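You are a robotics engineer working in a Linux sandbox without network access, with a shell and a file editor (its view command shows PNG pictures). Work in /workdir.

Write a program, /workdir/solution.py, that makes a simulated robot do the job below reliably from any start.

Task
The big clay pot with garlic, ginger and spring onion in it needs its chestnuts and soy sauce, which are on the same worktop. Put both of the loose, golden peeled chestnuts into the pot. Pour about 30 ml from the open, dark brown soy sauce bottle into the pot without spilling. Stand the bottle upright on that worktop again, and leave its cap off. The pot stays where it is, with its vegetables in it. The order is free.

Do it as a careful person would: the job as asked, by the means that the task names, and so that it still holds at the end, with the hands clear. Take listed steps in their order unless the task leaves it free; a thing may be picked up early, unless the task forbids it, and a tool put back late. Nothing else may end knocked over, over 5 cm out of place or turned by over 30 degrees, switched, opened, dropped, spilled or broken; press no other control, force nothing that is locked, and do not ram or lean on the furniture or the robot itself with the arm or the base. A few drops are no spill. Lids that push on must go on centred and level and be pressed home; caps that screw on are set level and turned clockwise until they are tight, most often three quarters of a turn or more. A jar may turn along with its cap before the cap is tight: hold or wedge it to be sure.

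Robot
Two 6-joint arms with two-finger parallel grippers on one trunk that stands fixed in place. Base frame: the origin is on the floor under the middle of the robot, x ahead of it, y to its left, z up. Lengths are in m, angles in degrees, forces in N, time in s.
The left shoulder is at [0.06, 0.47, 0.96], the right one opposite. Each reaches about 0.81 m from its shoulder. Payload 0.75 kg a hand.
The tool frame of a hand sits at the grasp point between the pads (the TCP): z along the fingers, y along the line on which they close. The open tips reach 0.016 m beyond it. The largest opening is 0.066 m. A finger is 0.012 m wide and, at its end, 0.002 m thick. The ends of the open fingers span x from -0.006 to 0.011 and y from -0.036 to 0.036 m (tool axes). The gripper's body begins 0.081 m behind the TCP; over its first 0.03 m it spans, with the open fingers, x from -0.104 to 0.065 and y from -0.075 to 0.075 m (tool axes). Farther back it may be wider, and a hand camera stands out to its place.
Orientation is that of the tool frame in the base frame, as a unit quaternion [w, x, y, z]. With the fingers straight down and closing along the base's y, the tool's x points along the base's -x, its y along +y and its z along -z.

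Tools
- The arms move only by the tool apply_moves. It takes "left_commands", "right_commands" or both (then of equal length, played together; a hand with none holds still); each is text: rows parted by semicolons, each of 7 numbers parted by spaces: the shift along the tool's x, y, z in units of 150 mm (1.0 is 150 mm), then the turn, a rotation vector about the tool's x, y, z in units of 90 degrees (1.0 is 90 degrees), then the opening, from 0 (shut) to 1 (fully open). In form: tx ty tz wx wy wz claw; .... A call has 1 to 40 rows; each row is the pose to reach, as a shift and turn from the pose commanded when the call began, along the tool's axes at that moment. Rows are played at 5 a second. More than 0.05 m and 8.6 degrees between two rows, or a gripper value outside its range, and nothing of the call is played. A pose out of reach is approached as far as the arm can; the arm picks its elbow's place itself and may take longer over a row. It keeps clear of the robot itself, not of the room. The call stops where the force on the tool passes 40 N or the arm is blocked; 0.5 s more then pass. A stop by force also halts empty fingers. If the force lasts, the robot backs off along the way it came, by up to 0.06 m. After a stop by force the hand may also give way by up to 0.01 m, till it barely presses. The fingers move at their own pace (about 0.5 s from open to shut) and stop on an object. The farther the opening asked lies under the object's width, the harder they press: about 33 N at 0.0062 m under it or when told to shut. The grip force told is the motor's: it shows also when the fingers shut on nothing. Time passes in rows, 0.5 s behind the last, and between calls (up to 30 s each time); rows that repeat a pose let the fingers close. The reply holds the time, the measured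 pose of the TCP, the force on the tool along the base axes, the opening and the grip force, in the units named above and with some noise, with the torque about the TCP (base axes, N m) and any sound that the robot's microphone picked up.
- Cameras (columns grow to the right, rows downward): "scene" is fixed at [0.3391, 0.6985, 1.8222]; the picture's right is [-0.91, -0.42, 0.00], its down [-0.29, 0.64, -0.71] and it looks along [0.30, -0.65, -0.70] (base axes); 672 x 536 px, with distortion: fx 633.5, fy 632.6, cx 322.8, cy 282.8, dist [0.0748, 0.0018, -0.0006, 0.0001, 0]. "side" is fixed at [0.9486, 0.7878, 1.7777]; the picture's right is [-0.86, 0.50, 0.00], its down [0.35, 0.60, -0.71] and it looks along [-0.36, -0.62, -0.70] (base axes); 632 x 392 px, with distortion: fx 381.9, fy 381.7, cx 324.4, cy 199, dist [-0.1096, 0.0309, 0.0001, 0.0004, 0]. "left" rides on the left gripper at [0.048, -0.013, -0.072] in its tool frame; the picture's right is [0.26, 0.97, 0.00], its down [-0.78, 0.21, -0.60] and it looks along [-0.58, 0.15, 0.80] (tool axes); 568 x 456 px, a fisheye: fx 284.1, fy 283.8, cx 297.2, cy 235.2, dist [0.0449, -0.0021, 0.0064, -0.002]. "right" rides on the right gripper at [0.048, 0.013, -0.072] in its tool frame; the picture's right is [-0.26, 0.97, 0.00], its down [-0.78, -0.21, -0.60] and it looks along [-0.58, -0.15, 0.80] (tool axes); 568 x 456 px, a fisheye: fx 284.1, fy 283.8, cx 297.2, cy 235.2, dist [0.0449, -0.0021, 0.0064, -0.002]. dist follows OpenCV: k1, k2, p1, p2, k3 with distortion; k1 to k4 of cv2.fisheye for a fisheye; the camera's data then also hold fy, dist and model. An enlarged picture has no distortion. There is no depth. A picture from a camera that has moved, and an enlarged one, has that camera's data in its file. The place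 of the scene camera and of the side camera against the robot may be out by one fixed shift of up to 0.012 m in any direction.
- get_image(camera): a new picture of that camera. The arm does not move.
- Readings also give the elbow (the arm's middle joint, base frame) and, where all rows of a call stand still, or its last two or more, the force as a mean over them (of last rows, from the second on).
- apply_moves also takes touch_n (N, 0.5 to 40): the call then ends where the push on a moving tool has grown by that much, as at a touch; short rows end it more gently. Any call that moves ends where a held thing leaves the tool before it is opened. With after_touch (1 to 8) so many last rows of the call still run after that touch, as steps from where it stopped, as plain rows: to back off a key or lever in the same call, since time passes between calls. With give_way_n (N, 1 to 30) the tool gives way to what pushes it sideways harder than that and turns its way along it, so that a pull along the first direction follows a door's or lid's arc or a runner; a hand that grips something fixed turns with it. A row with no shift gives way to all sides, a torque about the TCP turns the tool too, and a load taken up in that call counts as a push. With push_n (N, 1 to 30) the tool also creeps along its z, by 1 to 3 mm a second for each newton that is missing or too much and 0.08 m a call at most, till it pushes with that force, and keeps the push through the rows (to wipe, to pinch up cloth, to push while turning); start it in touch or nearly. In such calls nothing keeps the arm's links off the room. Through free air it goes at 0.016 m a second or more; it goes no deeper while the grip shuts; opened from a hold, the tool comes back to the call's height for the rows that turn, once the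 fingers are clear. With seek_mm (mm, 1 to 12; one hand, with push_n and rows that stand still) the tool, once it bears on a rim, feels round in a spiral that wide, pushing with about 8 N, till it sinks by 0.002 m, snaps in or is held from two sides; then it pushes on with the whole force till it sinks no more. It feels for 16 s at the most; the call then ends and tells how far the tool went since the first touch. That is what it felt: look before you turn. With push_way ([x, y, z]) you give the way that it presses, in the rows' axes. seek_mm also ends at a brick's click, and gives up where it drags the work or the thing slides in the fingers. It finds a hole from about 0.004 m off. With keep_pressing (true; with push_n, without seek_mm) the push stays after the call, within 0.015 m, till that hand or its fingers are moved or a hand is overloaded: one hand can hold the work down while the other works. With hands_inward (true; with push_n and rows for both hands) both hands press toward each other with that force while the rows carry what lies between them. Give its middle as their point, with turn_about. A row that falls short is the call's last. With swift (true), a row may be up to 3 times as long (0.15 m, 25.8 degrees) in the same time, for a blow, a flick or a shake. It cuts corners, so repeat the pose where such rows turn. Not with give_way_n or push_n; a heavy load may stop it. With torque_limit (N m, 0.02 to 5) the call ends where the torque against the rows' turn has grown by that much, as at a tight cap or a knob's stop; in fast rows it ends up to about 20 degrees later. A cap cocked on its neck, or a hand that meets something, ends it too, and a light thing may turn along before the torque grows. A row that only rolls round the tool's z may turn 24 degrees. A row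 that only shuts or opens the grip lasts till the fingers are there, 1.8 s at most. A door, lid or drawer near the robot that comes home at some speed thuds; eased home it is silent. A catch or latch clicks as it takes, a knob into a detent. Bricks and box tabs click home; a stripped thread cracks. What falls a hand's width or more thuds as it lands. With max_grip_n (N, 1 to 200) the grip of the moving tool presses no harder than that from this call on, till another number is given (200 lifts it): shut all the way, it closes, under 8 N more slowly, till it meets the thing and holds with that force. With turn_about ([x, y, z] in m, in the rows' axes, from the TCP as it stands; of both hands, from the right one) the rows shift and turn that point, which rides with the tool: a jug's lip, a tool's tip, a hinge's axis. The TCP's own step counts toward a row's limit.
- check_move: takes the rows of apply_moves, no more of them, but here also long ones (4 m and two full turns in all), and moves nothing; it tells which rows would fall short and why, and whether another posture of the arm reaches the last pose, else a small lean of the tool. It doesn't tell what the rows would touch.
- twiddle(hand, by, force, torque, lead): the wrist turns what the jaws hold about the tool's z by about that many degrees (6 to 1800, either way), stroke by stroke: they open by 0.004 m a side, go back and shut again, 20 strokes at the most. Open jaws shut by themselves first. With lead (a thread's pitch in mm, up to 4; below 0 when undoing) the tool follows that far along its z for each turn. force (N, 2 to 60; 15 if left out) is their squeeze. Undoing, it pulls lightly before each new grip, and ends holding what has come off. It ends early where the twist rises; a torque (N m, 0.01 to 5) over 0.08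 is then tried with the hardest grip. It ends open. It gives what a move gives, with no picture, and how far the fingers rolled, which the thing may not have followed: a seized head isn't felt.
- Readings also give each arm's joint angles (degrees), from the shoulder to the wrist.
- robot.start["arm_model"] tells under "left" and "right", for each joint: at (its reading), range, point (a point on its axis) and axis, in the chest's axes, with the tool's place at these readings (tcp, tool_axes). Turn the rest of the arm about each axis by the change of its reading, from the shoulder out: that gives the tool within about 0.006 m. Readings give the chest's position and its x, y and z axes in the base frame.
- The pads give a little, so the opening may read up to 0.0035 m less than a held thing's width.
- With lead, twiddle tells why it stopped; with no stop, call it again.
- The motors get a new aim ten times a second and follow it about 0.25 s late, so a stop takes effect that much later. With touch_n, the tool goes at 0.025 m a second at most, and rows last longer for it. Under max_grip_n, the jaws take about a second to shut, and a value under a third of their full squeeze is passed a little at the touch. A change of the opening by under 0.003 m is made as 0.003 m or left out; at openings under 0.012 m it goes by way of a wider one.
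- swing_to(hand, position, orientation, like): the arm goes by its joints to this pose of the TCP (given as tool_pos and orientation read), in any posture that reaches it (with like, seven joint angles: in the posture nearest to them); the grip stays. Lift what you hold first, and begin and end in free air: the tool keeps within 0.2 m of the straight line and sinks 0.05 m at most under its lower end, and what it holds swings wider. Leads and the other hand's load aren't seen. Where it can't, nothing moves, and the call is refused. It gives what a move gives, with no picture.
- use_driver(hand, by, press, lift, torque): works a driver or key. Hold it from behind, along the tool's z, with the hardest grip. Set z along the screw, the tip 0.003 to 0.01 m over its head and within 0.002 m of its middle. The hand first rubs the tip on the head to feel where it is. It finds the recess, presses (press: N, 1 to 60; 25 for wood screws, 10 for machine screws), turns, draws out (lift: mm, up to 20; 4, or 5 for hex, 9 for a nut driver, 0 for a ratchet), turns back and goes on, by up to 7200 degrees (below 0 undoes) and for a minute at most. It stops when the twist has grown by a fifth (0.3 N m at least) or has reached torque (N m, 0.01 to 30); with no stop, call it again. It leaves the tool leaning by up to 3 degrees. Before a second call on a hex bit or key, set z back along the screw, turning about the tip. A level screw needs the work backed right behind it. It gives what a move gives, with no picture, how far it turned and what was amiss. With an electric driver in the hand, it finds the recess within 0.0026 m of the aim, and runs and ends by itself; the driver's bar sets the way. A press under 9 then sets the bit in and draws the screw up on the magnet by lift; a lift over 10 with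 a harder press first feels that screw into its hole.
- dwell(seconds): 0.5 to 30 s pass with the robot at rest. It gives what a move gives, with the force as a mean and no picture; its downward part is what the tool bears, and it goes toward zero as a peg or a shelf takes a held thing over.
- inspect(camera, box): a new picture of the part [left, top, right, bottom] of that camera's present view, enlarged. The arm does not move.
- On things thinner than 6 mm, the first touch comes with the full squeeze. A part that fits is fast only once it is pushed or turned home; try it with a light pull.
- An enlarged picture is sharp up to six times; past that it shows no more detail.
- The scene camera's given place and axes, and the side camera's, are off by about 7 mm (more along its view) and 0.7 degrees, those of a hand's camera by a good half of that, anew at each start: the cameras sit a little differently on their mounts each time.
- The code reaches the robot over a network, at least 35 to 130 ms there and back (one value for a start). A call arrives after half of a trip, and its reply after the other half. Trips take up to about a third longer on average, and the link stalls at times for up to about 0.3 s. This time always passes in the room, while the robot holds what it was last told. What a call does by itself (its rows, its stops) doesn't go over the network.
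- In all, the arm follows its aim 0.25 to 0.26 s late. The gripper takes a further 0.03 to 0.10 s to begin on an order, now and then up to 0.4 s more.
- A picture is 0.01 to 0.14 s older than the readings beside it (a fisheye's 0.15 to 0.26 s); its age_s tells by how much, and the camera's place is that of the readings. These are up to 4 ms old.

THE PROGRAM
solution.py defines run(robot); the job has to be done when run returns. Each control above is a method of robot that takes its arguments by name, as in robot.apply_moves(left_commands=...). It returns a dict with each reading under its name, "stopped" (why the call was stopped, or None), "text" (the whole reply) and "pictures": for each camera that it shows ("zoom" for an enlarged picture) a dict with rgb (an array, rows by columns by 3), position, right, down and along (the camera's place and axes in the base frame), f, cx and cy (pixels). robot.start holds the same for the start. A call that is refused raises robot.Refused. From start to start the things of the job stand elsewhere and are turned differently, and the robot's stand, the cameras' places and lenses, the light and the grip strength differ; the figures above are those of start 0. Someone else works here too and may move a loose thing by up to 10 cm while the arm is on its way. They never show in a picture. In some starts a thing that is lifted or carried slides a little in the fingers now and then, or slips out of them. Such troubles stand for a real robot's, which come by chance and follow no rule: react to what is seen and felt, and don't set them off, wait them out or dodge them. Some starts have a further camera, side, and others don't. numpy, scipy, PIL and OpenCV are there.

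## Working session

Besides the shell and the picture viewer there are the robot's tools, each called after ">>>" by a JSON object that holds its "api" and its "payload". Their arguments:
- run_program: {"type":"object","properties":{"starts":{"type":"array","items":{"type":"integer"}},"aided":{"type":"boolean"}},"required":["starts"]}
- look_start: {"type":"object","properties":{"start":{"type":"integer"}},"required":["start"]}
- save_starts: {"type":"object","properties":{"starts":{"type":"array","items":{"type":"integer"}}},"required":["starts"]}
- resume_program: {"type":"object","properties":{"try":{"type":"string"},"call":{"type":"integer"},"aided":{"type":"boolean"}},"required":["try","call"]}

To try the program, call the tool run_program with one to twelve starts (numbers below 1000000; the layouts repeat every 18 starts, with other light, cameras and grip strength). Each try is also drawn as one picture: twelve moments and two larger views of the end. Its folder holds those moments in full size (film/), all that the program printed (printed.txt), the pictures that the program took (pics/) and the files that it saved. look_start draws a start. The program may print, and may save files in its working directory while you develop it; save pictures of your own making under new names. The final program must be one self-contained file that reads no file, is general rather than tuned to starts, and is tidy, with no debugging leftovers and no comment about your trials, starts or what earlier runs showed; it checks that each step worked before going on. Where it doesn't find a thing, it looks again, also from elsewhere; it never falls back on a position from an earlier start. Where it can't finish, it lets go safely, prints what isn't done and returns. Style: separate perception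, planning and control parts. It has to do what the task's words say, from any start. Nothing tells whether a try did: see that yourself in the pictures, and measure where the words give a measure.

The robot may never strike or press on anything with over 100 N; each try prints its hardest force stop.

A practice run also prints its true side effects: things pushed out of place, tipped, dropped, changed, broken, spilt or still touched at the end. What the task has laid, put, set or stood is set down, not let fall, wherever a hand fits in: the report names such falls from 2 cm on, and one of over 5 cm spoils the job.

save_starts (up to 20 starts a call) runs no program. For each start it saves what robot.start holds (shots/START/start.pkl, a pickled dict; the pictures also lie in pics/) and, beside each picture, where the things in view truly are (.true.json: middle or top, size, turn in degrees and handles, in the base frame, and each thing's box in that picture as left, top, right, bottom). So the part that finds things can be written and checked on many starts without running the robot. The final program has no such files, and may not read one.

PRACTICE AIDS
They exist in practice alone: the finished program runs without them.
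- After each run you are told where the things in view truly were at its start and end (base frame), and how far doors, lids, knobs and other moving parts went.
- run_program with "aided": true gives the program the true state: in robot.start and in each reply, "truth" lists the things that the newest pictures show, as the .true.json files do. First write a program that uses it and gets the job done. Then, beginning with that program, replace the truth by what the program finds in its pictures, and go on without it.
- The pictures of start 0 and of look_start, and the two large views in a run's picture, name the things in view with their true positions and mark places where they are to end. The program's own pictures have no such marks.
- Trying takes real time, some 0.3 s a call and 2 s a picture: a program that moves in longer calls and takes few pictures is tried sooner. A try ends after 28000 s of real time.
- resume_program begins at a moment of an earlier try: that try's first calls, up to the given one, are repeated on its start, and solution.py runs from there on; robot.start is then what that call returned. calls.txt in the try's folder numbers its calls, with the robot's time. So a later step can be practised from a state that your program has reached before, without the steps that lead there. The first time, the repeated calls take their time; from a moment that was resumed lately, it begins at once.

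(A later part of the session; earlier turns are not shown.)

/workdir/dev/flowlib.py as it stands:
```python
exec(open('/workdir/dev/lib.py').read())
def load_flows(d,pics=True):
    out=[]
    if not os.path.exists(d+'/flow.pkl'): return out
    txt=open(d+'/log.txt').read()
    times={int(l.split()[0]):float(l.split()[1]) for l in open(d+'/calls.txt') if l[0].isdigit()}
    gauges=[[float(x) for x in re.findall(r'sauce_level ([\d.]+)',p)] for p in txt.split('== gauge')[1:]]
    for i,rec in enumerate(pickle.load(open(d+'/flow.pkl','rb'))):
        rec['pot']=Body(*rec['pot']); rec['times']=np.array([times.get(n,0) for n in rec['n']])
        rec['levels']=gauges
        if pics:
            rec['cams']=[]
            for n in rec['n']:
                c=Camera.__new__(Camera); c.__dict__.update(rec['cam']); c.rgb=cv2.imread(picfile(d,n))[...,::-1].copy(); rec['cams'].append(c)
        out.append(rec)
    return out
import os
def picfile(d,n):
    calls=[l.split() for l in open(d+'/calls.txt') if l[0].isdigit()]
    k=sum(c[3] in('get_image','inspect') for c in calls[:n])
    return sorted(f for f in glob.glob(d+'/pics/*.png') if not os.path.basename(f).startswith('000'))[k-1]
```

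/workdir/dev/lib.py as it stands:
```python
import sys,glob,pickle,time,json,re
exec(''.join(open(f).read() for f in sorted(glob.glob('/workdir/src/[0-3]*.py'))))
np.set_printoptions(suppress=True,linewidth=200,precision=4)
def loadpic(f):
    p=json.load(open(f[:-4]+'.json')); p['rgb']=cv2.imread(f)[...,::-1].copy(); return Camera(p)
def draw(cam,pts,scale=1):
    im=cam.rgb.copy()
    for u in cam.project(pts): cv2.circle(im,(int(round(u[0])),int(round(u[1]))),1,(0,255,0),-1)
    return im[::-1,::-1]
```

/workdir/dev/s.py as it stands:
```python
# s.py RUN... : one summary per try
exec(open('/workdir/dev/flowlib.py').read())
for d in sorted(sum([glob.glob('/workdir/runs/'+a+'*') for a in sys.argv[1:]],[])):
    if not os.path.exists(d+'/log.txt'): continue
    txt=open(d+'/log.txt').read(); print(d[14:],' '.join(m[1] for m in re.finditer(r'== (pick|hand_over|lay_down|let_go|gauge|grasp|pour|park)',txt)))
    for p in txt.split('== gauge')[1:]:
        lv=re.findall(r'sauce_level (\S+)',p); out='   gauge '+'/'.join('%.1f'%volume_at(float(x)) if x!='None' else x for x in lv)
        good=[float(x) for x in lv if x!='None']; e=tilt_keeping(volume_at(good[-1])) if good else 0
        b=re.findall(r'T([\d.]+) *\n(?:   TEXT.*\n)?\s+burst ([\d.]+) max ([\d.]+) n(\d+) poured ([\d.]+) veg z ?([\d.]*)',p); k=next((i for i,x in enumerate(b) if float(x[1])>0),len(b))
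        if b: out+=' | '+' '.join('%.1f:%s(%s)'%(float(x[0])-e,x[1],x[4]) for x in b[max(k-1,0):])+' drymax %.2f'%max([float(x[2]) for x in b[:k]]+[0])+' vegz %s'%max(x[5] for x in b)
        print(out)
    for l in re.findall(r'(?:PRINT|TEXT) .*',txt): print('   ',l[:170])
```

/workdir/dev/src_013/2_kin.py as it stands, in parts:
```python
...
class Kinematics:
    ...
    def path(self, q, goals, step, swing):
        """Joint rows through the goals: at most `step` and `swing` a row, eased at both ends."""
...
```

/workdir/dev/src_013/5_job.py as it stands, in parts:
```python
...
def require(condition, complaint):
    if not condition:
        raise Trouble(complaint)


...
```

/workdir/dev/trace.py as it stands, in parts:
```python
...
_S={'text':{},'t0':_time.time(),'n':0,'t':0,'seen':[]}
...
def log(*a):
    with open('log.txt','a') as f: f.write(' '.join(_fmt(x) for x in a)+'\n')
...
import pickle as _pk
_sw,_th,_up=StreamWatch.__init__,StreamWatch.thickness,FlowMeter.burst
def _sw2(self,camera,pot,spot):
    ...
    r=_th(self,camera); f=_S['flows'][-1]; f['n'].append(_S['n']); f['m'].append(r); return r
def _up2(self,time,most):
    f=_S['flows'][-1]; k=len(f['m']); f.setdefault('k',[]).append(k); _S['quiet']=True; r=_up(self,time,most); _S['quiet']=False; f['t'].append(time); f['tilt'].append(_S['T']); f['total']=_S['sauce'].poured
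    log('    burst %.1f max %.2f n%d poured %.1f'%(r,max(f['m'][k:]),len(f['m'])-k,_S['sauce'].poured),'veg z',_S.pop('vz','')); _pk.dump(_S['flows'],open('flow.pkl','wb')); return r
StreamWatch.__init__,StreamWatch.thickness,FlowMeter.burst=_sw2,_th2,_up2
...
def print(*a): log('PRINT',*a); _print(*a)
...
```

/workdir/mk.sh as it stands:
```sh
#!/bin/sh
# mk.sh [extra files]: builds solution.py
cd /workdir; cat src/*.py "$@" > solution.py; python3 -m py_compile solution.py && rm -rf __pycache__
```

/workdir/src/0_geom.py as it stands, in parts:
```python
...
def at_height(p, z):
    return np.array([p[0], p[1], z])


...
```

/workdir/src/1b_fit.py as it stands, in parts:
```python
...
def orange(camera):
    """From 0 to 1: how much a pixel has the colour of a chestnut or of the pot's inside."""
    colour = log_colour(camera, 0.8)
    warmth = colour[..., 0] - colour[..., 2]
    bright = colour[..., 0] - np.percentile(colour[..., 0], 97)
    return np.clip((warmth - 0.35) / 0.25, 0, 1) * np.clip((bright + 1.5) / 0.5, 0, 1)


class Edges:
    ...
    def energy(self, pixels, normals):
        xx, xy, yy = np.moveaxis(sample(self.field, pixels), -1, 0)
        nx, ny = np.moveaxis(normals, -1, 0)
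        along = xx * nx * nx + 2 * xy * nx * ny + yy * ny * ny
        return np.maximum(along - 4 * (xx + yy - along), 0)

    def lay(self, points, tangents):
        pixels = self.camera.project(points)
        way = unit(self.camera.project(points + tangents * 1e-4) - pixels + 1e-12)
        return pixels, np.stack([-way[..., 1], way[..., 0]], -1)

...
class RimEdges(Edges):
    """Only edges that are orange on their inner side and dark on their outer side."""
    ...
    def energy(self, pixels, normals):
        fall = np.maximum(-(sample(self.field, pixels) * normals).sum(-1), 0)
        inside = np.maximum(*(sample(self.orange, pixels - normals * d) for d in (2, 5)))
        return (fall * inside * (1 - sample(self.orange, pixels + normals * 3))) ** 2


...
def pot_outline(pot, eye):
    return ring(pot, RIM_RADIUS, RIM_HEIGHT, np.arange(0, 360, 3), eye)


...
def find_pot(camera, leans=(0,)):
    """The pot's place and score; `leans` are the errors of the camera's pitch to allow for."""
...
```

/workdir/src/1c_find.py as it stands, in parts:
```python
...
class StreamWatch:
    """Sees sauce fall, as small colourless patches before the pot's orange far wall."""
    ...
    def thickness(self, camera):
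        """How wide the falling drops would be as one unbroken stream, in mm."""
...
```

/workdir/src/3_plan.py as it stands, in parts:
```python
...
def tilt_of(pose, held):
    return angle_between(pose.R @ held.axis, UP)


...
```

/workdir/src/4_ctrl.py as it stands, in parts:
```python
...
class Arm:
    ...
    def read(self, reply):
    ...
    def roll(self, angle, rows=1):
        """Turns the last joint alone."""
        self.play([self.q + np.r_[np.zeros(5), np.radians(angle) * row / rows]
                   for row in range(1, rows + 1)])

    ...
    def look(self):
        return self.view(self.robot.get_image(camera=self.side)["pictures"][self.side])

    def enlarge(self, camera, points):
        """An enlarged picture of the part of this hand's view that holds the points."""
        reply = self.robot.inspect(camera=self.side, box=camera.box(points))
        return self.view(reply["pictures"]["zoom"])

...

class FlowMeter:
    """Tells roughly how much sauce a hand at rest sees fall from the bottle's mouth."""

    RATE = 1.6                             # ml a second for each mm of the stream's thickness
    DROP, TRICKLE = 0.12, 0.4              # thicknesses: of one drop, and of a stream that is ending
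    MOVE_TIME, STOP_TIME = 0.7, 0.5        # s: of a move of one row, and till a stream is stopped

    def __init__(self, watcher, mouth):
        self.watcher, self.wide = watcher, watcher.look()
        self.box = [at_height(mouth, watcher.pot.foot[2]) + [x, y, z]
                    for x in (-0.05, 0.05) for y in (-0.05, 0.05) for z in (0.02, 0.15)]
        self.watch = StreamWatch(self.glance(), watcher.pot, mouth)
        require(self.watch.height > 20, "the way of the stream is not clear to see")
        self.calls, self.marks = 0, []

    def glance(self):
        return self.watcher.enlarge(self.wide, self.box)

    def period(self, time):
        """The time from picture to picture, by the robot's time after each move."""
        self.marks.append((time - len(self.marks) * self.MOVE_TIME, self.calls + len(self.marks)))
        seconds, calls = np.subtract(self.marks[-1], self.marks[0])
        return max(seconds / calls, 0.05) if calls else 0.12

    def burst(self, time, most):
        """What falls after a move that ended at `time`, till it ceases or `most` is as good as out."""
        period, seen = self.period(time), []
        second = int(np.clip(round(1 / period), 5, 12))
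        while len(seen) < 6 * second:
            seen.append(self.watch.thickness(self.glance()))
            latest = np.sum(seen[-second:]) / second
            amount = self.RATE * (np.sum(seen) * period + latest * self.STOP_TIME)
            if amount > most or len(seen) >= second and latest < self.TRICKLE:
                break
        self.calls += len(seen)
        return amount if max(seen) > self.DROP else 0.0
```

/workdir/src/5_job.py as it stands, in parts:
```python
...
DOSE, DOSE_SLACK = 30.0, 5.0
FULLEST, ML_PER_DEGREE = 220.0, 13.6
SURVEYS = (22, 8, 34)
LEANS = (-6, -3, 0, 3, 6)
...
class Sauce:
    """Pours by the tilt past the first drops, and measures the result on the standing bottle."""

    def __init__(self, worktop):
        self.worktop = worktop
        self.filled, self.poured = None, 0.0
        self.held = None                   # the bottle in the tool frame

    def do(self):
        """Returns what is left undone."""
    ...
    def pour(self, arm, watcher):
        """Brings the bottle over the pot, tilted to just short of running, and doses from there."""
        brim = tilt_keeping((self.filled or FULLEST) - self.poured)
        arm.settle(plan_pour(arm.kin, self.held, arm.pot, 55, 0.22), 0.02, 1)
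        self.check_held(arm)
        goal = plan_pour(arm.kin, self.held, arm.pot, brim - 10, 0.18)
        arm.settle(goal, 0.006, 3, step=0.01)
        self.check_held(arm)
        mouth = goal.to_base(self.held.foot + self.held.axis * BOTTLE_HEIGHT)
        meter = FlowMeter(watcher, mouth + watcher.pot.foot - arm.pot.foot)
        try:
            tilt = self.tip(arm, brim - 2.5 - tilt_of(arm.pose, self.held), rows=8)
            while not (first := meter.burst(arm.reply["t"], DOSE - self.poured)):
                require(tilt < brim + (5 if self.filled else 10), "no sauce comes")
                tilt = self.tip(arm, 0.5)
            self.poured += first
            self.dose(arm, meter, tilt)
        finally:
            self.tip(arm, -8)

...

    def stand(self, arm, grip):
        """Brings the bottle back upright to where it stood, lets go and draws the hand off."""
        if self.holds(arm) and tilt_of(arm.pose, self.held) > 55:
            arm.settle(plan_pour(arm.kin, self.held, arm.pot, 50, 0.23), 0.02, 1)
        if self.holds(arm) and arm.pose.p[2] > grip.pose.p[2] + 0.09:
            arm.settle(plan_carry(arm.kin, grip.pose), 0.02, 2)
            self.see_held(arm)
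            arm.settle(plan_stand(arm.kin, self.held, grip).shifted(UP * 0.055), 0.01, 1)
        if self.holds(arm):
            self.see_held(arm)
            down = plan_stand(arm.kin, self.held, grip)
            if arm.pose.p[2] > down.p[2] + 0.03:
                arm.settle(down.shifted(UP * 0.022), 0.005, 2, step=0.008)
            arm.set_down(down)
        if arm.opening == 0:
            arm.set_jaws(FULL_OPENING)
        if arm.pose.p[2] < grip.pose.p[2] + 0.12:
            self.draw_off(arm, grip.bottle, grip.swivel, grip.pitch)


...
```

```bash
cd /workdir && python3 - <<'E'
s=open('src/4_ctrl.py').read()
a=s.index('class FlowMeter:')
s=s[:a]+'''class FlowMeter:
    """Adds up the sauce that a hand at rest sees fall from the bottle's mouth."""

    RATE = 1.69                            # ml a second for each mm of the stream's thickness
    MOVE_TIME, STOP_TIME = 0.7, 0.6        # s: of a move of one row, and till a stream is stopped

    def __init__(self, watcher, mouth):
        self.watcher, self.wide = watcher, watcher.look()
        self.box = [at_height(mouth, watcher.pot.foot[2]) + [x, y, z]
                    for x in (-0.05, 0.05) for y in (-0.05, 0.05) for z in (0.02, 0.15)]
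        self.stream = StreamWatch(self.glance(), watcher.pot, mouth)
        require(self.stream.height > 20, "the way of the stream is not clear to see")
        self.times, self.thicknesses, self.moves = [], [], 0
        self.amount = 0.0                  # with what will still fall if the pour is stopped now

    def glance(self):
        return self.watcher.enlarge(self.wide, self.box)

    def period(self, now):
        """The time from picture to picture; only the replies to moves tell the robot's time."""
        if not self.times:
            return 0.12
        watching = now - self.times[0] - self.moves * self.MOVE_TIME
        return max(watching / (len(self.times) + self.moves - 1), 0.03)

    def watch(self, now, enough, thin):
        """Watches after a move till there is `enough`, or the stream is thinner than `thin`."""
        period = self.period(now)
        second = int(np.clip(round(1 / period), 4, 16))
        self.moves += 1
        for count in range(1, 8 * second):
            self.times.append(now + count * period)
            self.thicknesses.append(self.stream.thickness(self.glance()))
            latest = np.mean(self.thicknesses[-second:])
            means = np.convolve(self.thicknesses, [0.5, 0.5])[1:-1]
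            self.amount = self.RATE * (means @ np.diff(self.times) + latest * self.STOP_TIME)
            if self.amount > enough or count >= second and latest < thin:
                break
'''
open('src/4_ctrl.py','w').write(s+'\n')
s=open('src/5_job.py').read()
a=s.index('        try:\n            tilt = self.tip(arm, brim - 2.5'); b=s.index('    def stand(self')
s=s[:a]+'''        try:
            self.tip(arm, brim - 1.5 - tilt_of(arm.pose, self.held), rows=8)
            self.dose(arm, meter, brim + (5 if self.filled else 10))
        finally:
            self.poured += meter.amount
            self.tip(arm, -8)

    @staticmethod
    def tip(arm, angle, rows=1):
        arm.roll(-arm.kin.inward * angle, rows)

    def dose(self, arm, meter, steepest):
        """Keeps a thin stream running till the meter has seen enough, or the tilt has freed it."""
        missing = DOSE - self.poured
        for _ in range(40):
            tilt = tilt_of(arm.pose, self.held)
            meter.watch(arm.reply["t"], missing, STEADY if tilt < steepest else TRICKLE)
            if meter.amount > missing or tilt >= steepest:
                break
            if meter.amount > FIRST_DROPS:
                steepest = min(steepest, tilt + missing / ML_PER_DEGREE)
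            self.tip(arm, 0.5)
        require(meter.amount > FIRST_DROPS, "no sauce is seen to come")

'''+s[b:]
s=s.replace('''FULLEST, ML_PER_DEGREE = 220.0, 13.6
''','''FULLEST, FIRST_DROPS, ML_PER_DEGREE = 220.0, 1.5, 12.0
STEADY, TRICKLE = 1.1, 0.4                 # thicknesses of the stream in mm
''').replace('"""Pours by the tilt past the first drops, and measures the result on the standing bottle."""','"""Pours under the other hand\'s eye, and measures the result on the standing bottle."""')
open('src/5_job.py','w').write(s)
s=open('dev/trace.py').read()
s=s.replace("FlowMeter.burst","FlowMeter.watch").replace("def _up2(self,time,most):","def _up2(self,time,*most):").replace("r=_up(self,time,most)","_up(self,time,*most); r=self.amount").replace("_pk.dump(_S['flows'],open('flow.pkl','wb')); return r","f['times']=self.times; _pk.dump(_S['flows'],open('flow.pkl','wb'))")
open('dev/trace.py','w').write(s)
E
python3 - <<'E'
import re
# check the period model on recorded runs: time per picture against calls.txt
for d in ('019_start126','019_start127','019_start133'):
    L=[l.split() for l in open('/workdir/runs/%s/calls.txt'%d) if l[0].isdigit()]
    t=[float(l[1]) for l in L]; k=[l[3] for l in L]
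    mv=[t[i]-t[i-1] for i in range(3,len(L)-2) if k[i]=='apply_moves' and k[i-1]==k[i-2]==k[i+1]=='inspect']
    pic=[t[i]-t[i-1] for i in range(3,len(L)-2) if k[i]==k[i-1]==k[i-2]=='inspect']
    print(d,'move %.3f pic %.3f'%(sum(mv)/len(mv),sum(pic)/len(pic)))
E
grep -n "refind_bottle" runs/022_start127/log.txt | sed -n 4,16p; grep -E " #(1[7-9]|2[0-9]) " runs/022_start127/log.txt | cut -c1-220
```

```text
019_start126 move 0.792 pic 0.075
019_start127 move 0.883 pic 0.151
019_start133 move 0.824 pic 0.101
48:    refind_bottle (Body([ 0.555  -0.2489  0.9236] ax [-1.9  0.1]), 0.5899) (1.3s)
53:    refind_bottle (Body([ 0.552  -0.2469  0.9069] ax [-3.4 -1.5]), 0.5448) (1.0s)
57:    refind_bottle (Body([ 0.5388 -0.254   0.893 ] ax [1.  0.8]), 0.4711) 
75:    refind_bottle (Body([ 0.5373 -0.2398  0.9092] ax [ 0.1 -1.1]), 0.7346) (1.2s)
81:    refind_bottle (Body([ 0.5386 -0.2476  0.9074] ax [ 0.  -0.2]), 0.7693) (1.4s)
98:    refind_bottle (Body([ 0.54   -0.2528  0.9095] ax [-1.3  0.8]), 0.6149) (1.3s)
103:    refind_bottle (Body([ 0.5414 -0.2579  0.9047] ax [-0.3  0.9]), 0.6518) (1.3s)
109:    refind_bottle (Body([ 0.5413 -0.2547  0.9075] ax [-0.8  0.2]), 0.7093) (1.3s)
113:    refind_bottle (Body([ 0.5407 -0.2513  0.9087] ax [-0.3 -0.3]), 0.6243) (0.5s)
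164:    refind_bottle (Body([ 0.5245 -0.2323  0.9055] ax [ 2.5 -1. ]), 0.7) (1.3s)
170:    refind_bottle (Body([ 0.5448 -0.2391  0.9079] ax [ 0.2 -0.2]), 0.7065) (1.0s)
 #17 t27.8 r n8 Pose([ 0.4518 -0.2875  1.0416] y25 p47) err [ 2.  1. -8.] [0.1 1.6 0.1] F [12.  7.  4.] w 0.0655 g0 q [ 25 -10 115   3  32  -1] 
 #18 get_image right
 #19 t31.8 r n10 Pose([ 0.4799 -0.2732  1.008 ] y25 p13) err [ 1. -1.  4.] [ 0.2 -0.1 -0.3] F [ 3. -0.  8.] w 0.0655 g0 q [ 25  -1 135   0 -27   1] 
 #20 t33.3 r n4 Pose([ 0.484  -0.271   0.9875] y25 p15) err [-2. -1. -1.] [ 0.3  0.3 -0.5] F [-12.  -3.   1.] w 0.0655 g0 q [ 25   2 135   0 -27   2] 
 #21 t34.1 r n1 Pose([ 0.4873 -0.2705  0.9902] y25 p15) err [-2. -1. -4.] [ 0.1  0.7 -0.3] F [-10.  -3.  -2.] w 0.0655 g0 q [ 25   2 134  -2 -26   3] 
 #22 get_image right
 #23 t37.0 r n4 Pose([ 0.5088 -0.2666  0.9987] y24 p15) err [-3. -1. -1.] [-0.1  0.4 -0.5] F [-10.  -6.   2.] w 0.0655 g0 q [ 24   4 129  -1 -26   1] 
 #24 t37.8 r n1 Pose([ 0.5114 -0.2667  0.9972] y24 p15) err [-2. -1. -1.] [-0.1  0.2 -0.3] F [-12.  -7.   0.] w 0.0655 g0 q [ 24   5 129   0 -26   1] 
 #25 get_image right
 #26 t40.8 r n6 Pose([ 0.5496 -0.2494  0.9699] y24 p16) err [-1. -2. -3.] [ 0.2  1.  -0.3] F [-11.  -6.   4.] w 0.0655 g0 q [ 24  14 121   0 -31   0] 
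 #27 get_image right
 #28 t43.9 r n9 Pose([ 0.4693 -0.2866  0.9624] y24 p16) err [  3.  -1. -10.] [ 0.3  1.4 -0.1] F [13.  5. -5.] w 0.0655 g0 q [ 24   3 140   0 -38   0] 
 #29 t46.3 r n9 Pose([ 0.4537 -0.2918  1.0191] y24 p47) err [  0.  -0. -15.] [ 0.1  2.  -0.2] F [  2.  -1. -10.] w 0.0655 g0 q [ 24  -9 118   0  26   0] 
```

```bash
cd /workdir && sed -i 's/MOVE_TIME, STOP_TIME = 0.7, 0.6        #/MOVE_TIME, STOP_TIME = 0.72, 0.6       #/' src/4_ctrl.py && cat > dev/t25.py <<'E'
exec(open('/workdir/dev/flowlib.py').read())
d='/workdir/runs/'+sys.argv[1]; ims=[]
for n in map(int,sys.argv[2:]):
    ims.append(cv2.imread(picfile(d,n))[::-1,::-1][:,50:520])
cv2.imwrite('/workdir/dev/v.png',np.hstack(ims))
E
python3 dev/t25.py 022_start127 18 22 25 27; ./mk.sh dev/trace.py
```

```text
(no output)
```

View /workdir/dev/v.png

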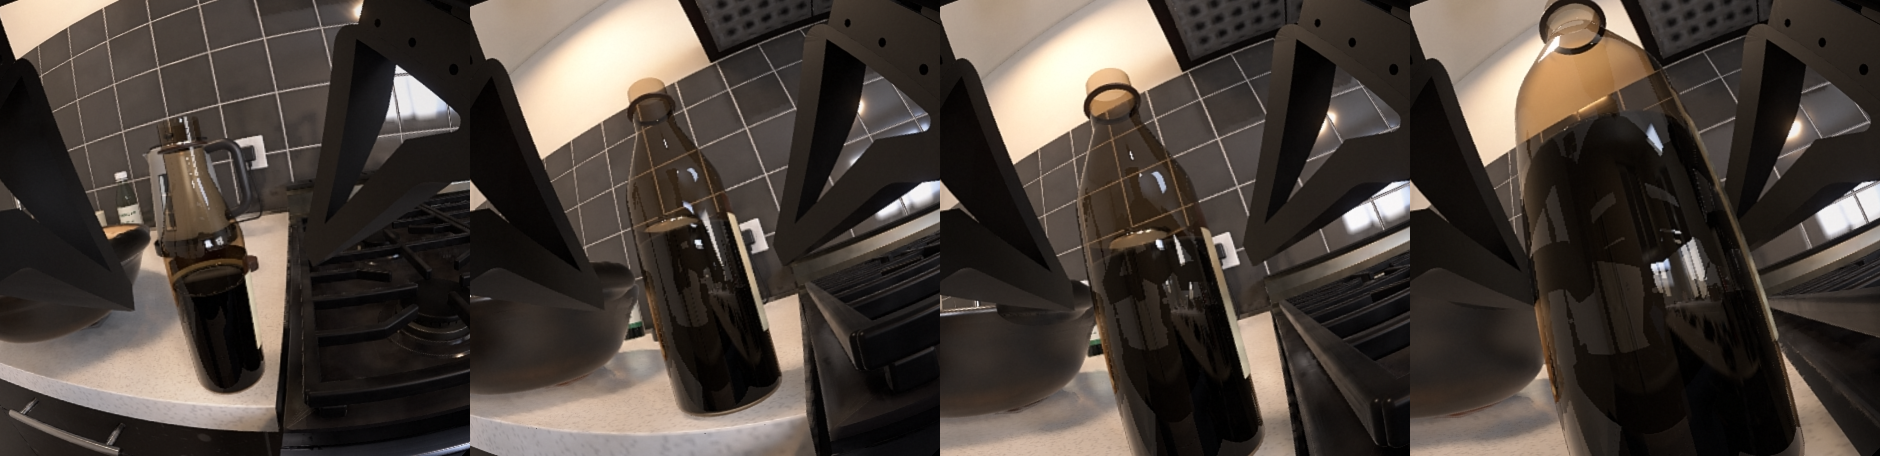

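```bash
cd /workdir && cat > dev/sc.py <<'E'
import re,sys,glob,os
for d in sorted(sum([glob.glob('/workdir/runs/'+a+'*') for a in sys.argv[1:]],[])):
    if not os.path.exists(d+'/log.txt'): continue
    t=open(d+'/log.txt').read(); f=lambda n:' '.join(x[2:4] for x in re.findall(r'    '+n+r' \(.*, (0\.\d+)\)',t))
    print(d[14:],'L%d'%(int(d.split('start')[1])%18),'B',f('refind_bottle'),'H',f('refind_held'))
E
python3 dev/sc.py 015 018 019 022
```

```text
015_start109 L1 B 78 H 
015_start111 L3 B 69 H 
015_start114 L6 B 74 H 
015_start115 L7 B 73 H 
015_start117 L9 B 74 H 
015_start118 L10 B 76 H 
015_start120 L12 B 71 H 
015_start123 L15 B 71 H 
018_start111 L3 B 70 73 74 62 71 66 70 71 H 68 73 70 70 72 72
018_start114 L6 B 74 74 65 62 71 73 76 75 66 64 70 74 73 71 H 65 66 73 70 69 69 68 70
018_start117 L9 B 79 76 75 69 71 68 78 77 H 66 70 70 58 68 72
018_start123 L15 B 59 72 73 66 62 68 59 71 71 70 H 62 63 64 59 63 53
019_start126 L0 B 70 71 71 73 76 72 72 70 72 72 74 69 72 70 H 61 62 65 67 68 69 72 70 74 66 68 65
019_start127 L1 B 73 76 62 52 62 68 70 74 H 62 66 66 65 66 66
019_start128 L2 B 72 71 78 69 70 66 72 71 77 68 69 64 72 71 H 67 67 74 67 71 60 67 70 71 63 65 69
019_start133 L7 B 72 72 69 68 75 68 70 72 69 70 71 66 71 70 68 68 74 71 71 68 69 H 73 75 58 73 62 60 73 73 69 68 70 57 72 71 70 70 76 68
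022_start114 L6 B 74 74 61 64 66 70 73 74 71 H 73 72 69 69 70
022_start117 L9 B 78 77 73 70 74 68 76 74 H 67 74 68 72 73
022_start123 L15 B 63 64 70 73 67 58 68 58 71 71 H 57 61 59 60 55
022_start126 L0 B 71 70 70 72 76 69 72 72 H 70 71 65 70 68
022_start127 L1 B 73 76 61 58 54 47 73 76 61 65 70 62 7 70 H 66 65 60 70 64
022_start128 L2 B 73 72 77 67 69 71 73 72 71 70 H 68 70 69 69 72
022_start133 L7 B 72 70 71 72 73 73 72 72 H 75 71 71 72 64
022_start151 L7 B 69 72 72 65 69 68 69 70 71 H 73 76 71 75 70
```

>>> {"api": "run_program", "payload": {"starts": [1001,1002,1003,1004]}}

```text
start 1001: the program ran to its end; ended at 219 s after 292 calls; force stops 0; side effects: none; picture: runs/025_start1001/film.png
truly, at the start (base frame, m): peeled chestnut middle [0.537, 0.271, 0.921], turned -154.0 degrees; clay pot middle [0.62, 0.02, 0.965], turned 180.0 degrees; peeled chestnut middle [0.647, 0.272, 0.921], turned -11.0 degrees; soy sauce bottle middle [0.608, -0.247, 1.004], turned -15.0 degrees; sink unit worktop top [0.808, 0.033, 0.91], turned -90.0 degrees; rear left burner knob middle [0.413, -0.521, 0.866], turned to 0.0 degrees (shut 0.0, open 270.0); front left burner knob middle [0.413, -0.404, 0.866], turned to 0.0 degrees (shut 0.0, open 270.0); oven dial middle [0.413, -0.658, 0.866], turned to 0.0 degrees (shut 0.0, open 270.0); medium burner cap middle [0.598, -0.428, 0.918], turned -180.0 degrees; rear right burner knob middle [0.413, -0.795, 0.866], turned to 0.0 degrees (shut 0.0, open 270.0)
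truly, at the end (base frame, m): peeled chestnut middle [0.662, 0.032, 0.938], turned -158.0 degrees; clay pot middle [0.62, 0.02, 0.965], turned 180.0 degrees; peeled chestnut middle [0.624, -0.012, 0.932], turned -1.0 degrees; soy sauce bottle middle [0.61, -0.248, 1.004], turned -15.0 degrees; sink unit worktop top [0.808, 0.033, 0.91], turned -90.0 degrees; front left burner knob middle [0.413, -0.404, 0.866], turned to 0.0 degrees (shut 0.0, open 270.0); rear left burner knob middle [0.413, -0.521, 0.866], turned to 0.0 degrees (shut 0.0, open 270.0); oven dial middle [0.413, -0.658, 0.866], turned to 0.0 degrees (shut 0.0, open 270.0); medium burner cap middle [0.598, -0.428, 0.918], turned -180.0 degrees
truly, parts that move: rear left burner knob turns from 0 (shut) to 270 (open) degrees: 0 at the start, 0 to 0 on the way, 0 at the end; front left burner knob turns from 0 (shut) to 270 (open) degrees: 0 at the start, 0 to 0 on the way, 0 at the end; oven dial turns from 0 (shut) to 270 (open) degrees: 0 at the start, 0 to 0 on the way, 0 at the end; rear right burner knob turns from 0 (shut) to 270 (open) degrees: 0 at the start, 0 to 0 on the way, 0 at the end; kettle switch turns from 0 (shut) to 14 (open) degrees: 0 at the start, 0 to 0 on the way, 0 at the end
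about 29 ml of sauce poured
Done.

start 1002: the program ran to its end; ended at 233 s after 248 calls; force stops 0; side effects: none; picture: runs/025_start1002/film.png
truly, at the start (base frame, m): peeled chestnut middle [0.571, 0.247, 0.921], turned 80.0 degrees; clay pot middle [0.62, 0.02, 0.965], turned 180.0 degrees; peeled chestnut middle [0.653, 0.323, 0.921], turned 151.0 degrees; soy sauce bottle middle [0.592, -0.208, 1.004], turned -93.0 degrees; sink unit worktop top [0.808, 0.033, 0.91], turned -90.0 degrees; rear left burner knob middle [0.413, -0.521, 0.866], turned to 0.0 degrees (shut 0.0, open 270.0); front left burner knob middle [0.413, -0.404, 0.866], turned to 0.0 degrees (shut 0.0, open 270.0); oven dial middle [0.413, -0.658, 0.866], turned to 0.0 degrees (shut 0.0, open 270.0); medium burner cap middle [0.598, -0.428, 0.918], turned -180.0 degrees
truly, at the end (base frame, m): peeled chestnut middle [0.654, 0.022, 0.94], turned 96.0 degrees; clay pot middle [0.62, 0.02, 0.965], turned 180.0 degrees; peeled chestnut middle [0.625, -0.006, 0.932], turned 125.0 degrees; soy sauce bottle middle [0.595, -0.208, 1.004], turned -90.0 degrees; sink unit worktop top [0.808, 0.033, 0.91], turned -90.0 degrees; rear left burner knob middle [0.413, -0.521, 0.866], turned to 0.0 degrees (shut 0.0, open 270.0); front left burner knob middle [0.413, -0.404, 0.866], turned to 0.0 degrees (shut 0.0, open 270.0); oven dial middle [0.413, -0.658, 0.866], turned to 0.0 degrees (shut 0.0, open 270.0); medium burner cap middle [0.598, -0.428, 0.918], turned -180.0 degrees
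truly, parts that move: rear left burner knob turns from 0 (shut) to 270 (open) degrees: 0 at the start, 0 to 0 on the way, 0 at the end; front left burner knob turns from 0 (shut) to 270 (open) degrees: 0 at the start, 0 to 0 on the way, 0 at the end; oven dial turns from 0 (shut) to 270 (open) degrees: 0 at the start, 0 to 0 on the way, 0 at the end; kettle switch turns from 0 (shut) to 14 (open) degrees: 0 at the start, 0 to 0 on the way, 0 at the end
about 38 ml of sauce poured
Done.

start 1003: the program ran to its end; ended at 274 s after 361 calls; force stops 0; side effects: none; picture: runs/025_start1003/film.png
truly, at the start (base frame, m): peeled chestnut middle [0.57, 0.232, 0.921], turned 59.0 degrees; clay pot middle [0.626, -0.09, 0.965], turned -5.0 degrees; peeled chestnut middle [0.637, 0.151, 0.921], turned 14.0 degrees; soy sauce bottle middle [0.633, -0.329, 1.004], turned 83.0 degrees; sink unit worktop top [0.808, -0.067, 0.91], turned -90.0 degrees; front left burner knob middle [0.413, -0.504, 0.866], turned to 0.0 degrees (shut 0.0, open 270.0); rear left burner knob middle [0.413, -0.621, 0.866], turned to 0.0 degrees (shut 0.0, open 270.0); medium burner cap middle [0.598, -0.528, 0.918], turned -180.0 degrees; oven dial middle [0.413, -0.758, 0.866], turned to 0.0 degrees (shut 0.0, open 270.0)
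truly, at the end (base frame, m): peeled chestnut middle [0.68, -0.086, 0.932], turned -146.0 degrees; clay pot middle [0.626, -0.09, 0.965], turned -5.0 degrees; peeled chestnut middle [0.657, -0.051, 0.932], turned -148.0 degrees; soy sauce bottle middle [0.635, -0.329, 1.004], turned 83.0 degrees; sink unit worktop top [0.808, -0.067, 0.91], turned -90.0 degrees; front left burner knob middle [0.413, -0.504, 0.866], turned to 0.0 degrees (shut 0.0, open 270.0); rear left burner knob middle [0.413, -0.621, 0.866], turned to 0.0 degrees (shut 0.0, open 270.0); medium burner cap middle [0.598, -0.528, 0.918], turned -180.0 degrees; oven dial middle [0.413, -0.758, 0.866], turned to 0.0 degrees (shut 0.0, open 270.0)
truly, parts that move: front left burner knob turns from 0 (shut) to 270 (open) degrees: 0 at the start, 0 to 0 on the way, 0 at the end; rear left burner knob turns from 0 (shut) to 270 (open) degrees: 0 at the start, 0 to 0 on the way, 0 at the end; oven dial turns from 0 (shut) to 270 (open) degrees: 0 at the start, 0 to 0 on the way, 0 at the end; kettle switch turns from 0 (shut) to 14 (open) degrees: 0 at the start, 0 to 0 on the way, 0 at the end
about 40 ml of sauce poured
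Done.

start 1004: the program ran to its end; ended at 269 s after 275 calls; force stops 0; side effects: none; picture: runs/025_start1004/film.png
truly, at the start (base frame, m): peeled chestnut middle [0.541, 0.25, 0.921], turned 5.0 degrees; clay pot middle [0.62, -0.03, 0.965], turned 180.0 degrees; peeled chestnut middle [0.616, 0.249, 0.921], turned 55.0 degrees; soy sauce bottle middle [0.562, -0.298, 1.004], turned -81.0 degrees; sink unit worktop top [0.808, -0.017, 0.91], turned -90.0 degrees; front left burner knob middle [0.413, -0.454, 0.866], turned to 0.0 degrees (shut 0.0, open 270.0); rear left burner knob middle [0.413, -0.571, 0.866], turned to 0.0 degrees (shut 0.0, open 270.0); medium burner cap middle [0.598, -0.478, 0.918], turned -180.0 degrees; oven dial middle [0.413, -0.708, 0.866], turned to 0.0 degrees (shut 0.0, open 270.0)
truly, at the end (base frame, m): peeled chestnut middle [0.624, -0.037, 0.932], turned -49.0 degrees; clay pot middle [0.62, -0.03, 0.965], turned 180.0 degrees; peeled chestnut middle [0.616, 0.249, 0.921], turned 55.0 degrees; soy sauce bottle middle [0.564, -0.298, 1.004], turned -81.0 degrees; sink unit worktop top [0.808, -0.017, 0.91], turned -90.0 degrees; front left burner knob middle [0.413, -0.454, 0.866], turned to 0.0 degrees (shut 0.0, open 270.0); rear left burner knob middle [0.413, -0.571, 0.866], turned to 0.0 degrees (shut 0.0, open 270.0); medium burner cap middle [0.598, -0.478, 0.918], turned -180.0 degrees; oven dial middle [0.413, -0.708, 0.866], turned to 0.0 degrees (shut 0.0, open 270.0); left burner grate middle [0.703, -0.466, 0.926], turned 180.0 degrees
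truly, parts that move: front left burner knob turns from 0 (shut) to 270 (open) degrees: 0 at the start, 0 to 0 on the way, 0 at the end; rear left burner knob turns from 0 (shut) to 270 (open) degrees: 0 at the start, 0 to 0 on the way, 0 at the end; oven dial turns from 0 (shut) to 270 (open) degrees: 0 at the start, 0 to 0 on the way, 0 at the end
chestnut: the pot's rim is not clear to see
chestnut: the pot's rim is not clear to see
chestnut: the pot's rim is not clear to see
chestnut: the pot's rim is not clear to see
chestnut: the pot's rim is not clear to see
chestnut: the pot's rim is not clear to see
chestnut: the pot's rim is not clear to see
chestnut: the pot's rim is not clear to see
chestnut: the pot's rim is not clear to see
chestnut: the pot's rim is not clear to see
about 31 ml of sauce poured
Not done: 2 chestnut(s) not laid in the pot
```

```bash
cd /workdir; sed -i 's/k=next((i for i,x in enumerate(b) if float(x\[1\])>0),len(b))/k=next((i for i,x in enumerate(b) if float(x[1])>0.1),len(b))/; s/.%.1f:%s(%s).%(float(x\[0\])-e,x\[1\],x\[4\])/"%.1f:%s(n%s m%s)"%(float(x[0])-e,x[1],x[3],x[2])/' dev/s.py; python3 dev/s.py 025 | uniq; grep -nE "find_pot|== |PRINT|level" runs/025_start1004/log.txt | cut -c1-190 | head -60
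```

```text
025_start1001 pick lay_down pick lay_down gauge grasp pour gauge park
   gauge 188.8/188.8 | 0.2:0.0(n10 m0.00) 0.9:1.0(n10 m2.17) 1.4:3.3(n10 m1.40) 2.0:6.0(n10 m1.86) 2.0:7.7(n11 m1.36) 2.5:20.3(n35 m5.76) 3.3:30.1(n21 m5.79) drymax 0.00 vegz 
   gauge 160.2/160.2
    PRINT about 29 ml of sauce poured
    PRINT Done.
025_start1002 pick lay_down pick lay_down gauge grasp pour gauge park
   gauge 148.8/148.8 | 0.4:0.0(n6 m0.00) 1.2:1.3(n6 m1.31) 1.9:3.6(n6 m1.03) 1.9:5.8(n6 m1.04) 2.5:9.3(n8 m1.70) 3.0:14.4(n11 m2.99) 3.7:25.9(n20 m3.00) 3.7:28.2(n6 m1.09) 4.5:30.6(n4 m1.87) drymax 0.00 vegz 
   gauge 110.4/110.8
    PRINT about 38 ml of sauce poured
    PRINT Done.
025_start1003 pick hand_over lay_down pick hand_over lay_down gauge grasp pour gauge park
   gauge 180.8/180.8 | 1.5:0.0(n12 m0.00) 2.1:2.7(n12 m2.33) 2.5:5.2(n12 m1.12) 3.1:8.8(n13 m2.17) 3.4:13.1(n16 m3.08) 4.0:16.2(n12 m1.48) 4.6:20.7(n40 m2.70) drymax 0.00 vegz 
   gauge 140.8/140.4
    PRINT about 40 ml of sauce poured
    PRINT Done.
025_start1004 pick hand_over lay_down lay_down lay_down lay_down lay_down lay_down lay_down lay_down lay_down lay_down let_go gauge grasp pour gauge park
   gauge 195.1/195.6 | 0.4:0.0(n6 m0.00) 0.8:2.7(n6 m1.65) 1.2:2.6(n6 m0.62) 1.6:13.6(n23 m3.61) 2.1:14.6(n7 m1.15) 2.6:22.4(n13 m2.80) 3.1:26.1(n6 m1.56) 3.8:30.2(n1 m3.01) drymax 0.00 vegz 
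   gauge 164.0/164.4
    PRINT chestnut: the pot's rim is not clear to see
    PRINT about 31 ml of sauce poured
    PRINT Not done: 2 chestnut(s) not laid in the pot
1:    find_pot (Body([ 0.6199 -0.025   0.8689] ax [-0.4  0.1]), 0.8627) 
2:    find_pot (Body([ 0.6241 -0.0379  0.8946] ax [0.  0.1]), 0.9349) 
3:== survey left 22 wall 0
9:    find_pot (Body([ 0.6053 -0.0455  0.9141] ax [0.1 1.6]), 0.8755) 
10:    level left Body([ 0.606  -0.0301  0.9032] ax [0. 0.]) tilt [ 1.6 -0.1  0. ] in tool [-124.3 -271.1  387. ]
12:== pick left [0.5378 0.2531 0.9142] wall 5
16:== take left [0.542  0.2535 0.9142] axes(y-24 p70) [0.0025 0.     0.011 ] wall 9
35:== survey right 22 wall 21
41:    find_pot (Body([ 0.6127 -0.0342  0.9087] ax [-1.2  1.8]), 0.6287) 
42:    level right Body([ 0.6017 -0.017   0.9137] ax [0. 0.]) tilt [1.8 1.2 0. ] in tool [-98.6 203.5 382.4]
45:== hand_over left right wall 27
50:== take right [ 0.517  -0.0031  1.2145] axes(y74 p5) [0.0025 0.     0.006 ] wall 35
73:== lay_down right wall 55
76:    find_pot (Body([ 0.6133 -0.0185  0.9169] ax [-0.7 -0.2]), 0.4538) 
79:    find_pot (Body([ 0.6116 -0.0141  0.9166] ax [-1.1 -0.1]), 0.4825) 
82:    find_pot (Body([ 0.6126 -0.0209  0.9192] ax [0.4 0.3]), 0.4326) 
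83:PRINT chestnut: the pot's rim is not clear to see
86:== lay_down right wall 66
89:    find_pot (Body([ 0.6128 -0.0162  0.9165] ax [-0.8 -0.3]), 0.4751) 
92:    find_pot (Body([ 0.611  -0.0149  0.9166] ax [-1.  -0.1]), 0.4821) 
95:    find_pot (Body([ 0.6131 -0.0202  0.9188] ax [0.3 0.2]), 0.4244) 
96:PRINT chestnut: the pot's rim is not clear to see
99:== lay_down right wall 76
102:    find_pot (Body([ 0.6129 -0.0161  0.9157] ax [-0.9 -0.3]), 0.4783) 
105:    find_pot (Body([ 0.611  -0.015   0.9173] ax [-1.  -0.1]), 0.4708) 
108:    find_pot (Body([ 0.6141 -0.019   0.9183] ax [-0.  -0.1]), 0.4261) 
109:PRINT chestnut: the pot's rim is not clear to see
112:== lay_down right wall 86
115:    find_pot (Body([ 0.6123 -0.0168  0.9158] ax [-0.8 -0.2]), 0.4832) 
118:    find_pot (Body([ 0.6117 -0.0148  0.9176] ax [-1.2 -0.1]), 0.4666) 
121:    find_pot (Body([ 0.614  -0.0192  0.9185] ax [0.  0.1]), 0.4289) 
122:PRINT chestnut: the pot's rim is not clear to see
125:== lay_down right wall 97
128:    find_pot (Body([ 0.6121 -0.0169  0.9165] ax [-0.7 -0.2]), 0.4747) 
131:    find_pot (Body([ 0.6108 -0.0149  0.9164] ax [-0.9 -0. ]), 0.4797) 
134:    find_pot (Body([ 0.6133 -0.0202  0.9191] ax [0.3 0.2]), 0.4249) 
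135:PRINT chestnut: the pot's rim is not clear to see
138:== lay_down right wall 108
141:    find_pot (Body([ 0.6129 -0.016   0.9159] ax [-1.  -0.3]), 0.4822) 
144:    find_pot (Body([ 0.6107 -0.0148  0.9175] ax [-1.  -0.1]), 0.4679) 
147:    find_pot (Body([ 0.6141 -0.0192  0.9188] ax [-0. -0.]), 0.4137) 
148:PRINT chestnut: the pot's rim is not clear to see
151:== lay_down right wall 119
154:    find_pot (Body([ 0.6121 -0.0168  0.9165] ax [-0.7 -0.3]), 0.4692) 
157:    find_pot (Body([ 0.6106 -0.0153  0.917 ] ax [-0.9 -0.1]), 0.4652) 
160:    find_pot (Body([ 0.614  -0.019   0.9185] ax [ 0. -0.]), 0.4143) (0.7s)
161:PRINT chestnut: the pot's rim is not clear to see
164:== lay_down right wall 134
167:    find_pot (Body([ 0.6124 -0.0165  0.9156] ax [-0.9 -0.2]), 0.4867) (0.7s)
170:    find_pot (Body([ 0.6103 -0.0149  0.9167] ax [-1.  -0.2]), 0.4528) (0.7s)
173:    find_pot (Body([ 0.6128 -0.0207  0.9192] ax [0.4 0.4]), 0.4593) (0.5s)
174:PRINT chestnut: the pot's rim is not clear to see
177:== lay_down right wall 150
180:    find_pot (Body([ 0.6127 -0.0164  0.9153] ax [-0.9 -0.2]), 0.4886) (0.6s)
183:    find_pot (Body([ 0.6106 -0.015   0.9173] ax [-0.9 -0.1]), 0.4636) (0.8s)
186:    find_pot (Body([ 0.614  -0.0194  0.9181] ax [ 0. -0.]), 0.4118) (0.8s)
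187:PRINT chestnut: the pot's rim is not clear to see
190:== lay_down right wall 167
193:    find_pot (Body([ 0.6131 -0.016   0.9157] ax [-1.  -0.2]), 0.4851) (0.7s)
196:    find_pot (Body([ 0.611  -0.0149  0.9166] ax [-1.  -0.2]), 0.4629) (0.6s)
```

View /workdir/runs/025_start1004/film.png

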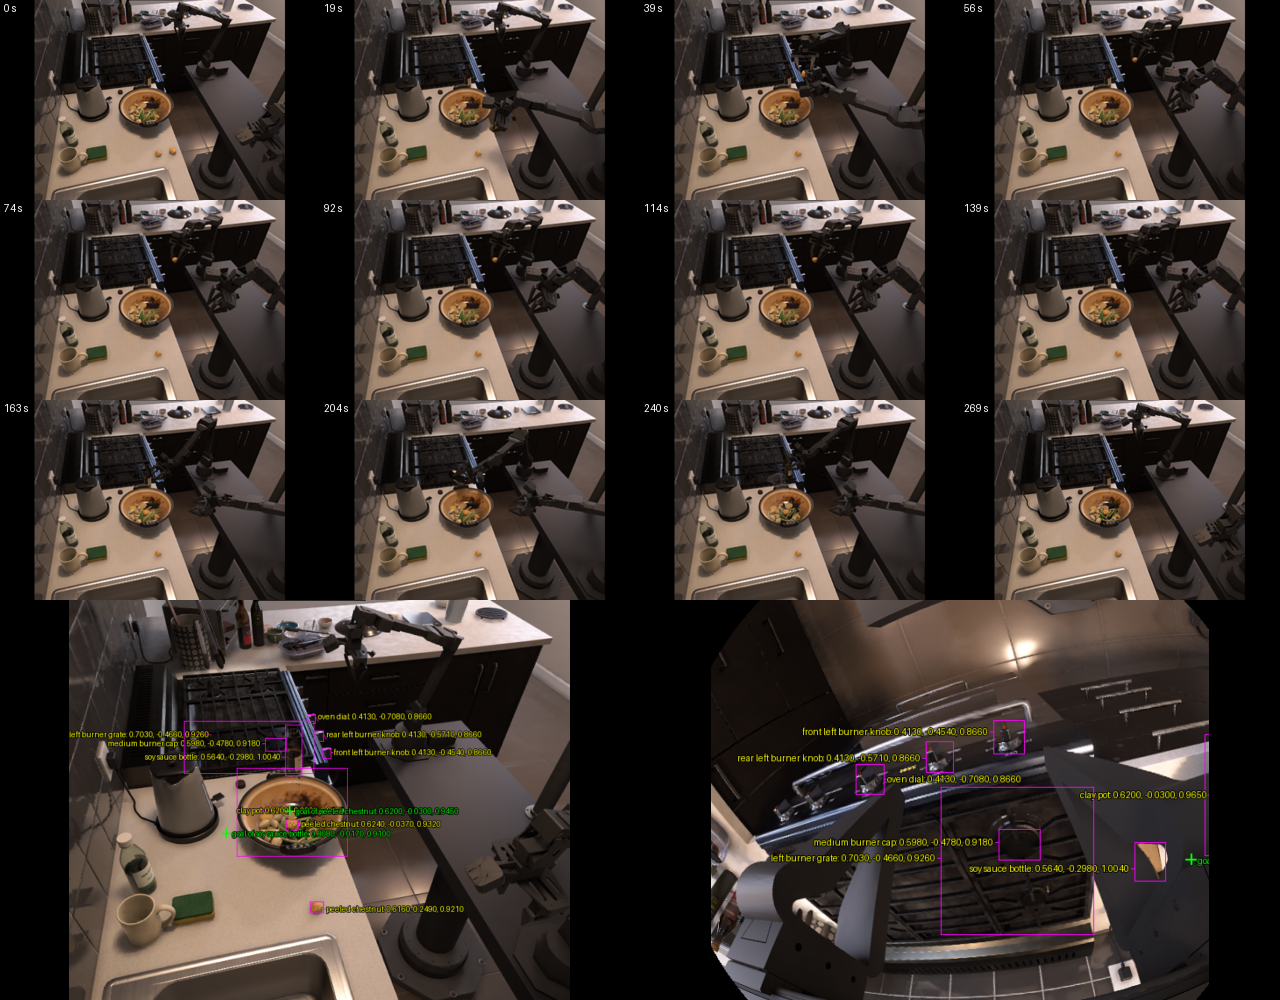

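```bash
cd /workdir && grep -B1 -E "find_pot" runs/025_start1004/log.txt | grep get_image | head -6 | tr '\n' ' '; cat > dev/t26.py <<'E'
exec(open('/workdir/dev/flowlib.py').read())
d='/workdir/runs/'+sys.argv[1]; ims=[]
for n in map(int,sys.argv[2:]):
    cam=loadpic(picfile(d,n)); pot,s=find_pot(cam,(-6,-3,0,3,6)); e=RimEdges(cam); pts,tg=pot_outline(pot,cam.position); px,nm=e.lay(pts,tg); en=e.energy(px,nm); v=en/(en+e.FAIR**2)
    im=cam.rgb[...,::-1].copy(); o=np.repeat((orange(cam)*255).astype(np.uint8)[...,None],3,2)
    for p,a in zip(px,v): cv2.circle(o,(int(p[0]),int(p[1])),2,(0,int(255*a),int(255-255*a)),-1)
    ims.append(np.vstack([im[::-1,::-1],o[::-1,::-1]])); print(n,s)
cv2.imwrite('/workdir/dev/v.png',np.hstack(ims))
E
python3 dev/t26.py 025_start1004 $(grep -B1 -E "find_pot" runs/025_start1004/log.txt | grep get_image | sed -n 2,4p | sed 's/ #//; s/ .*//')
```

```text
 #4 get_image left  #20 get_image right  #39 get_image right  #41 get_image right  #43 get_image right  #45 get_image right 20 0.6296859945040686
39 0.45382277702371115
41 0.48230236325709064
```

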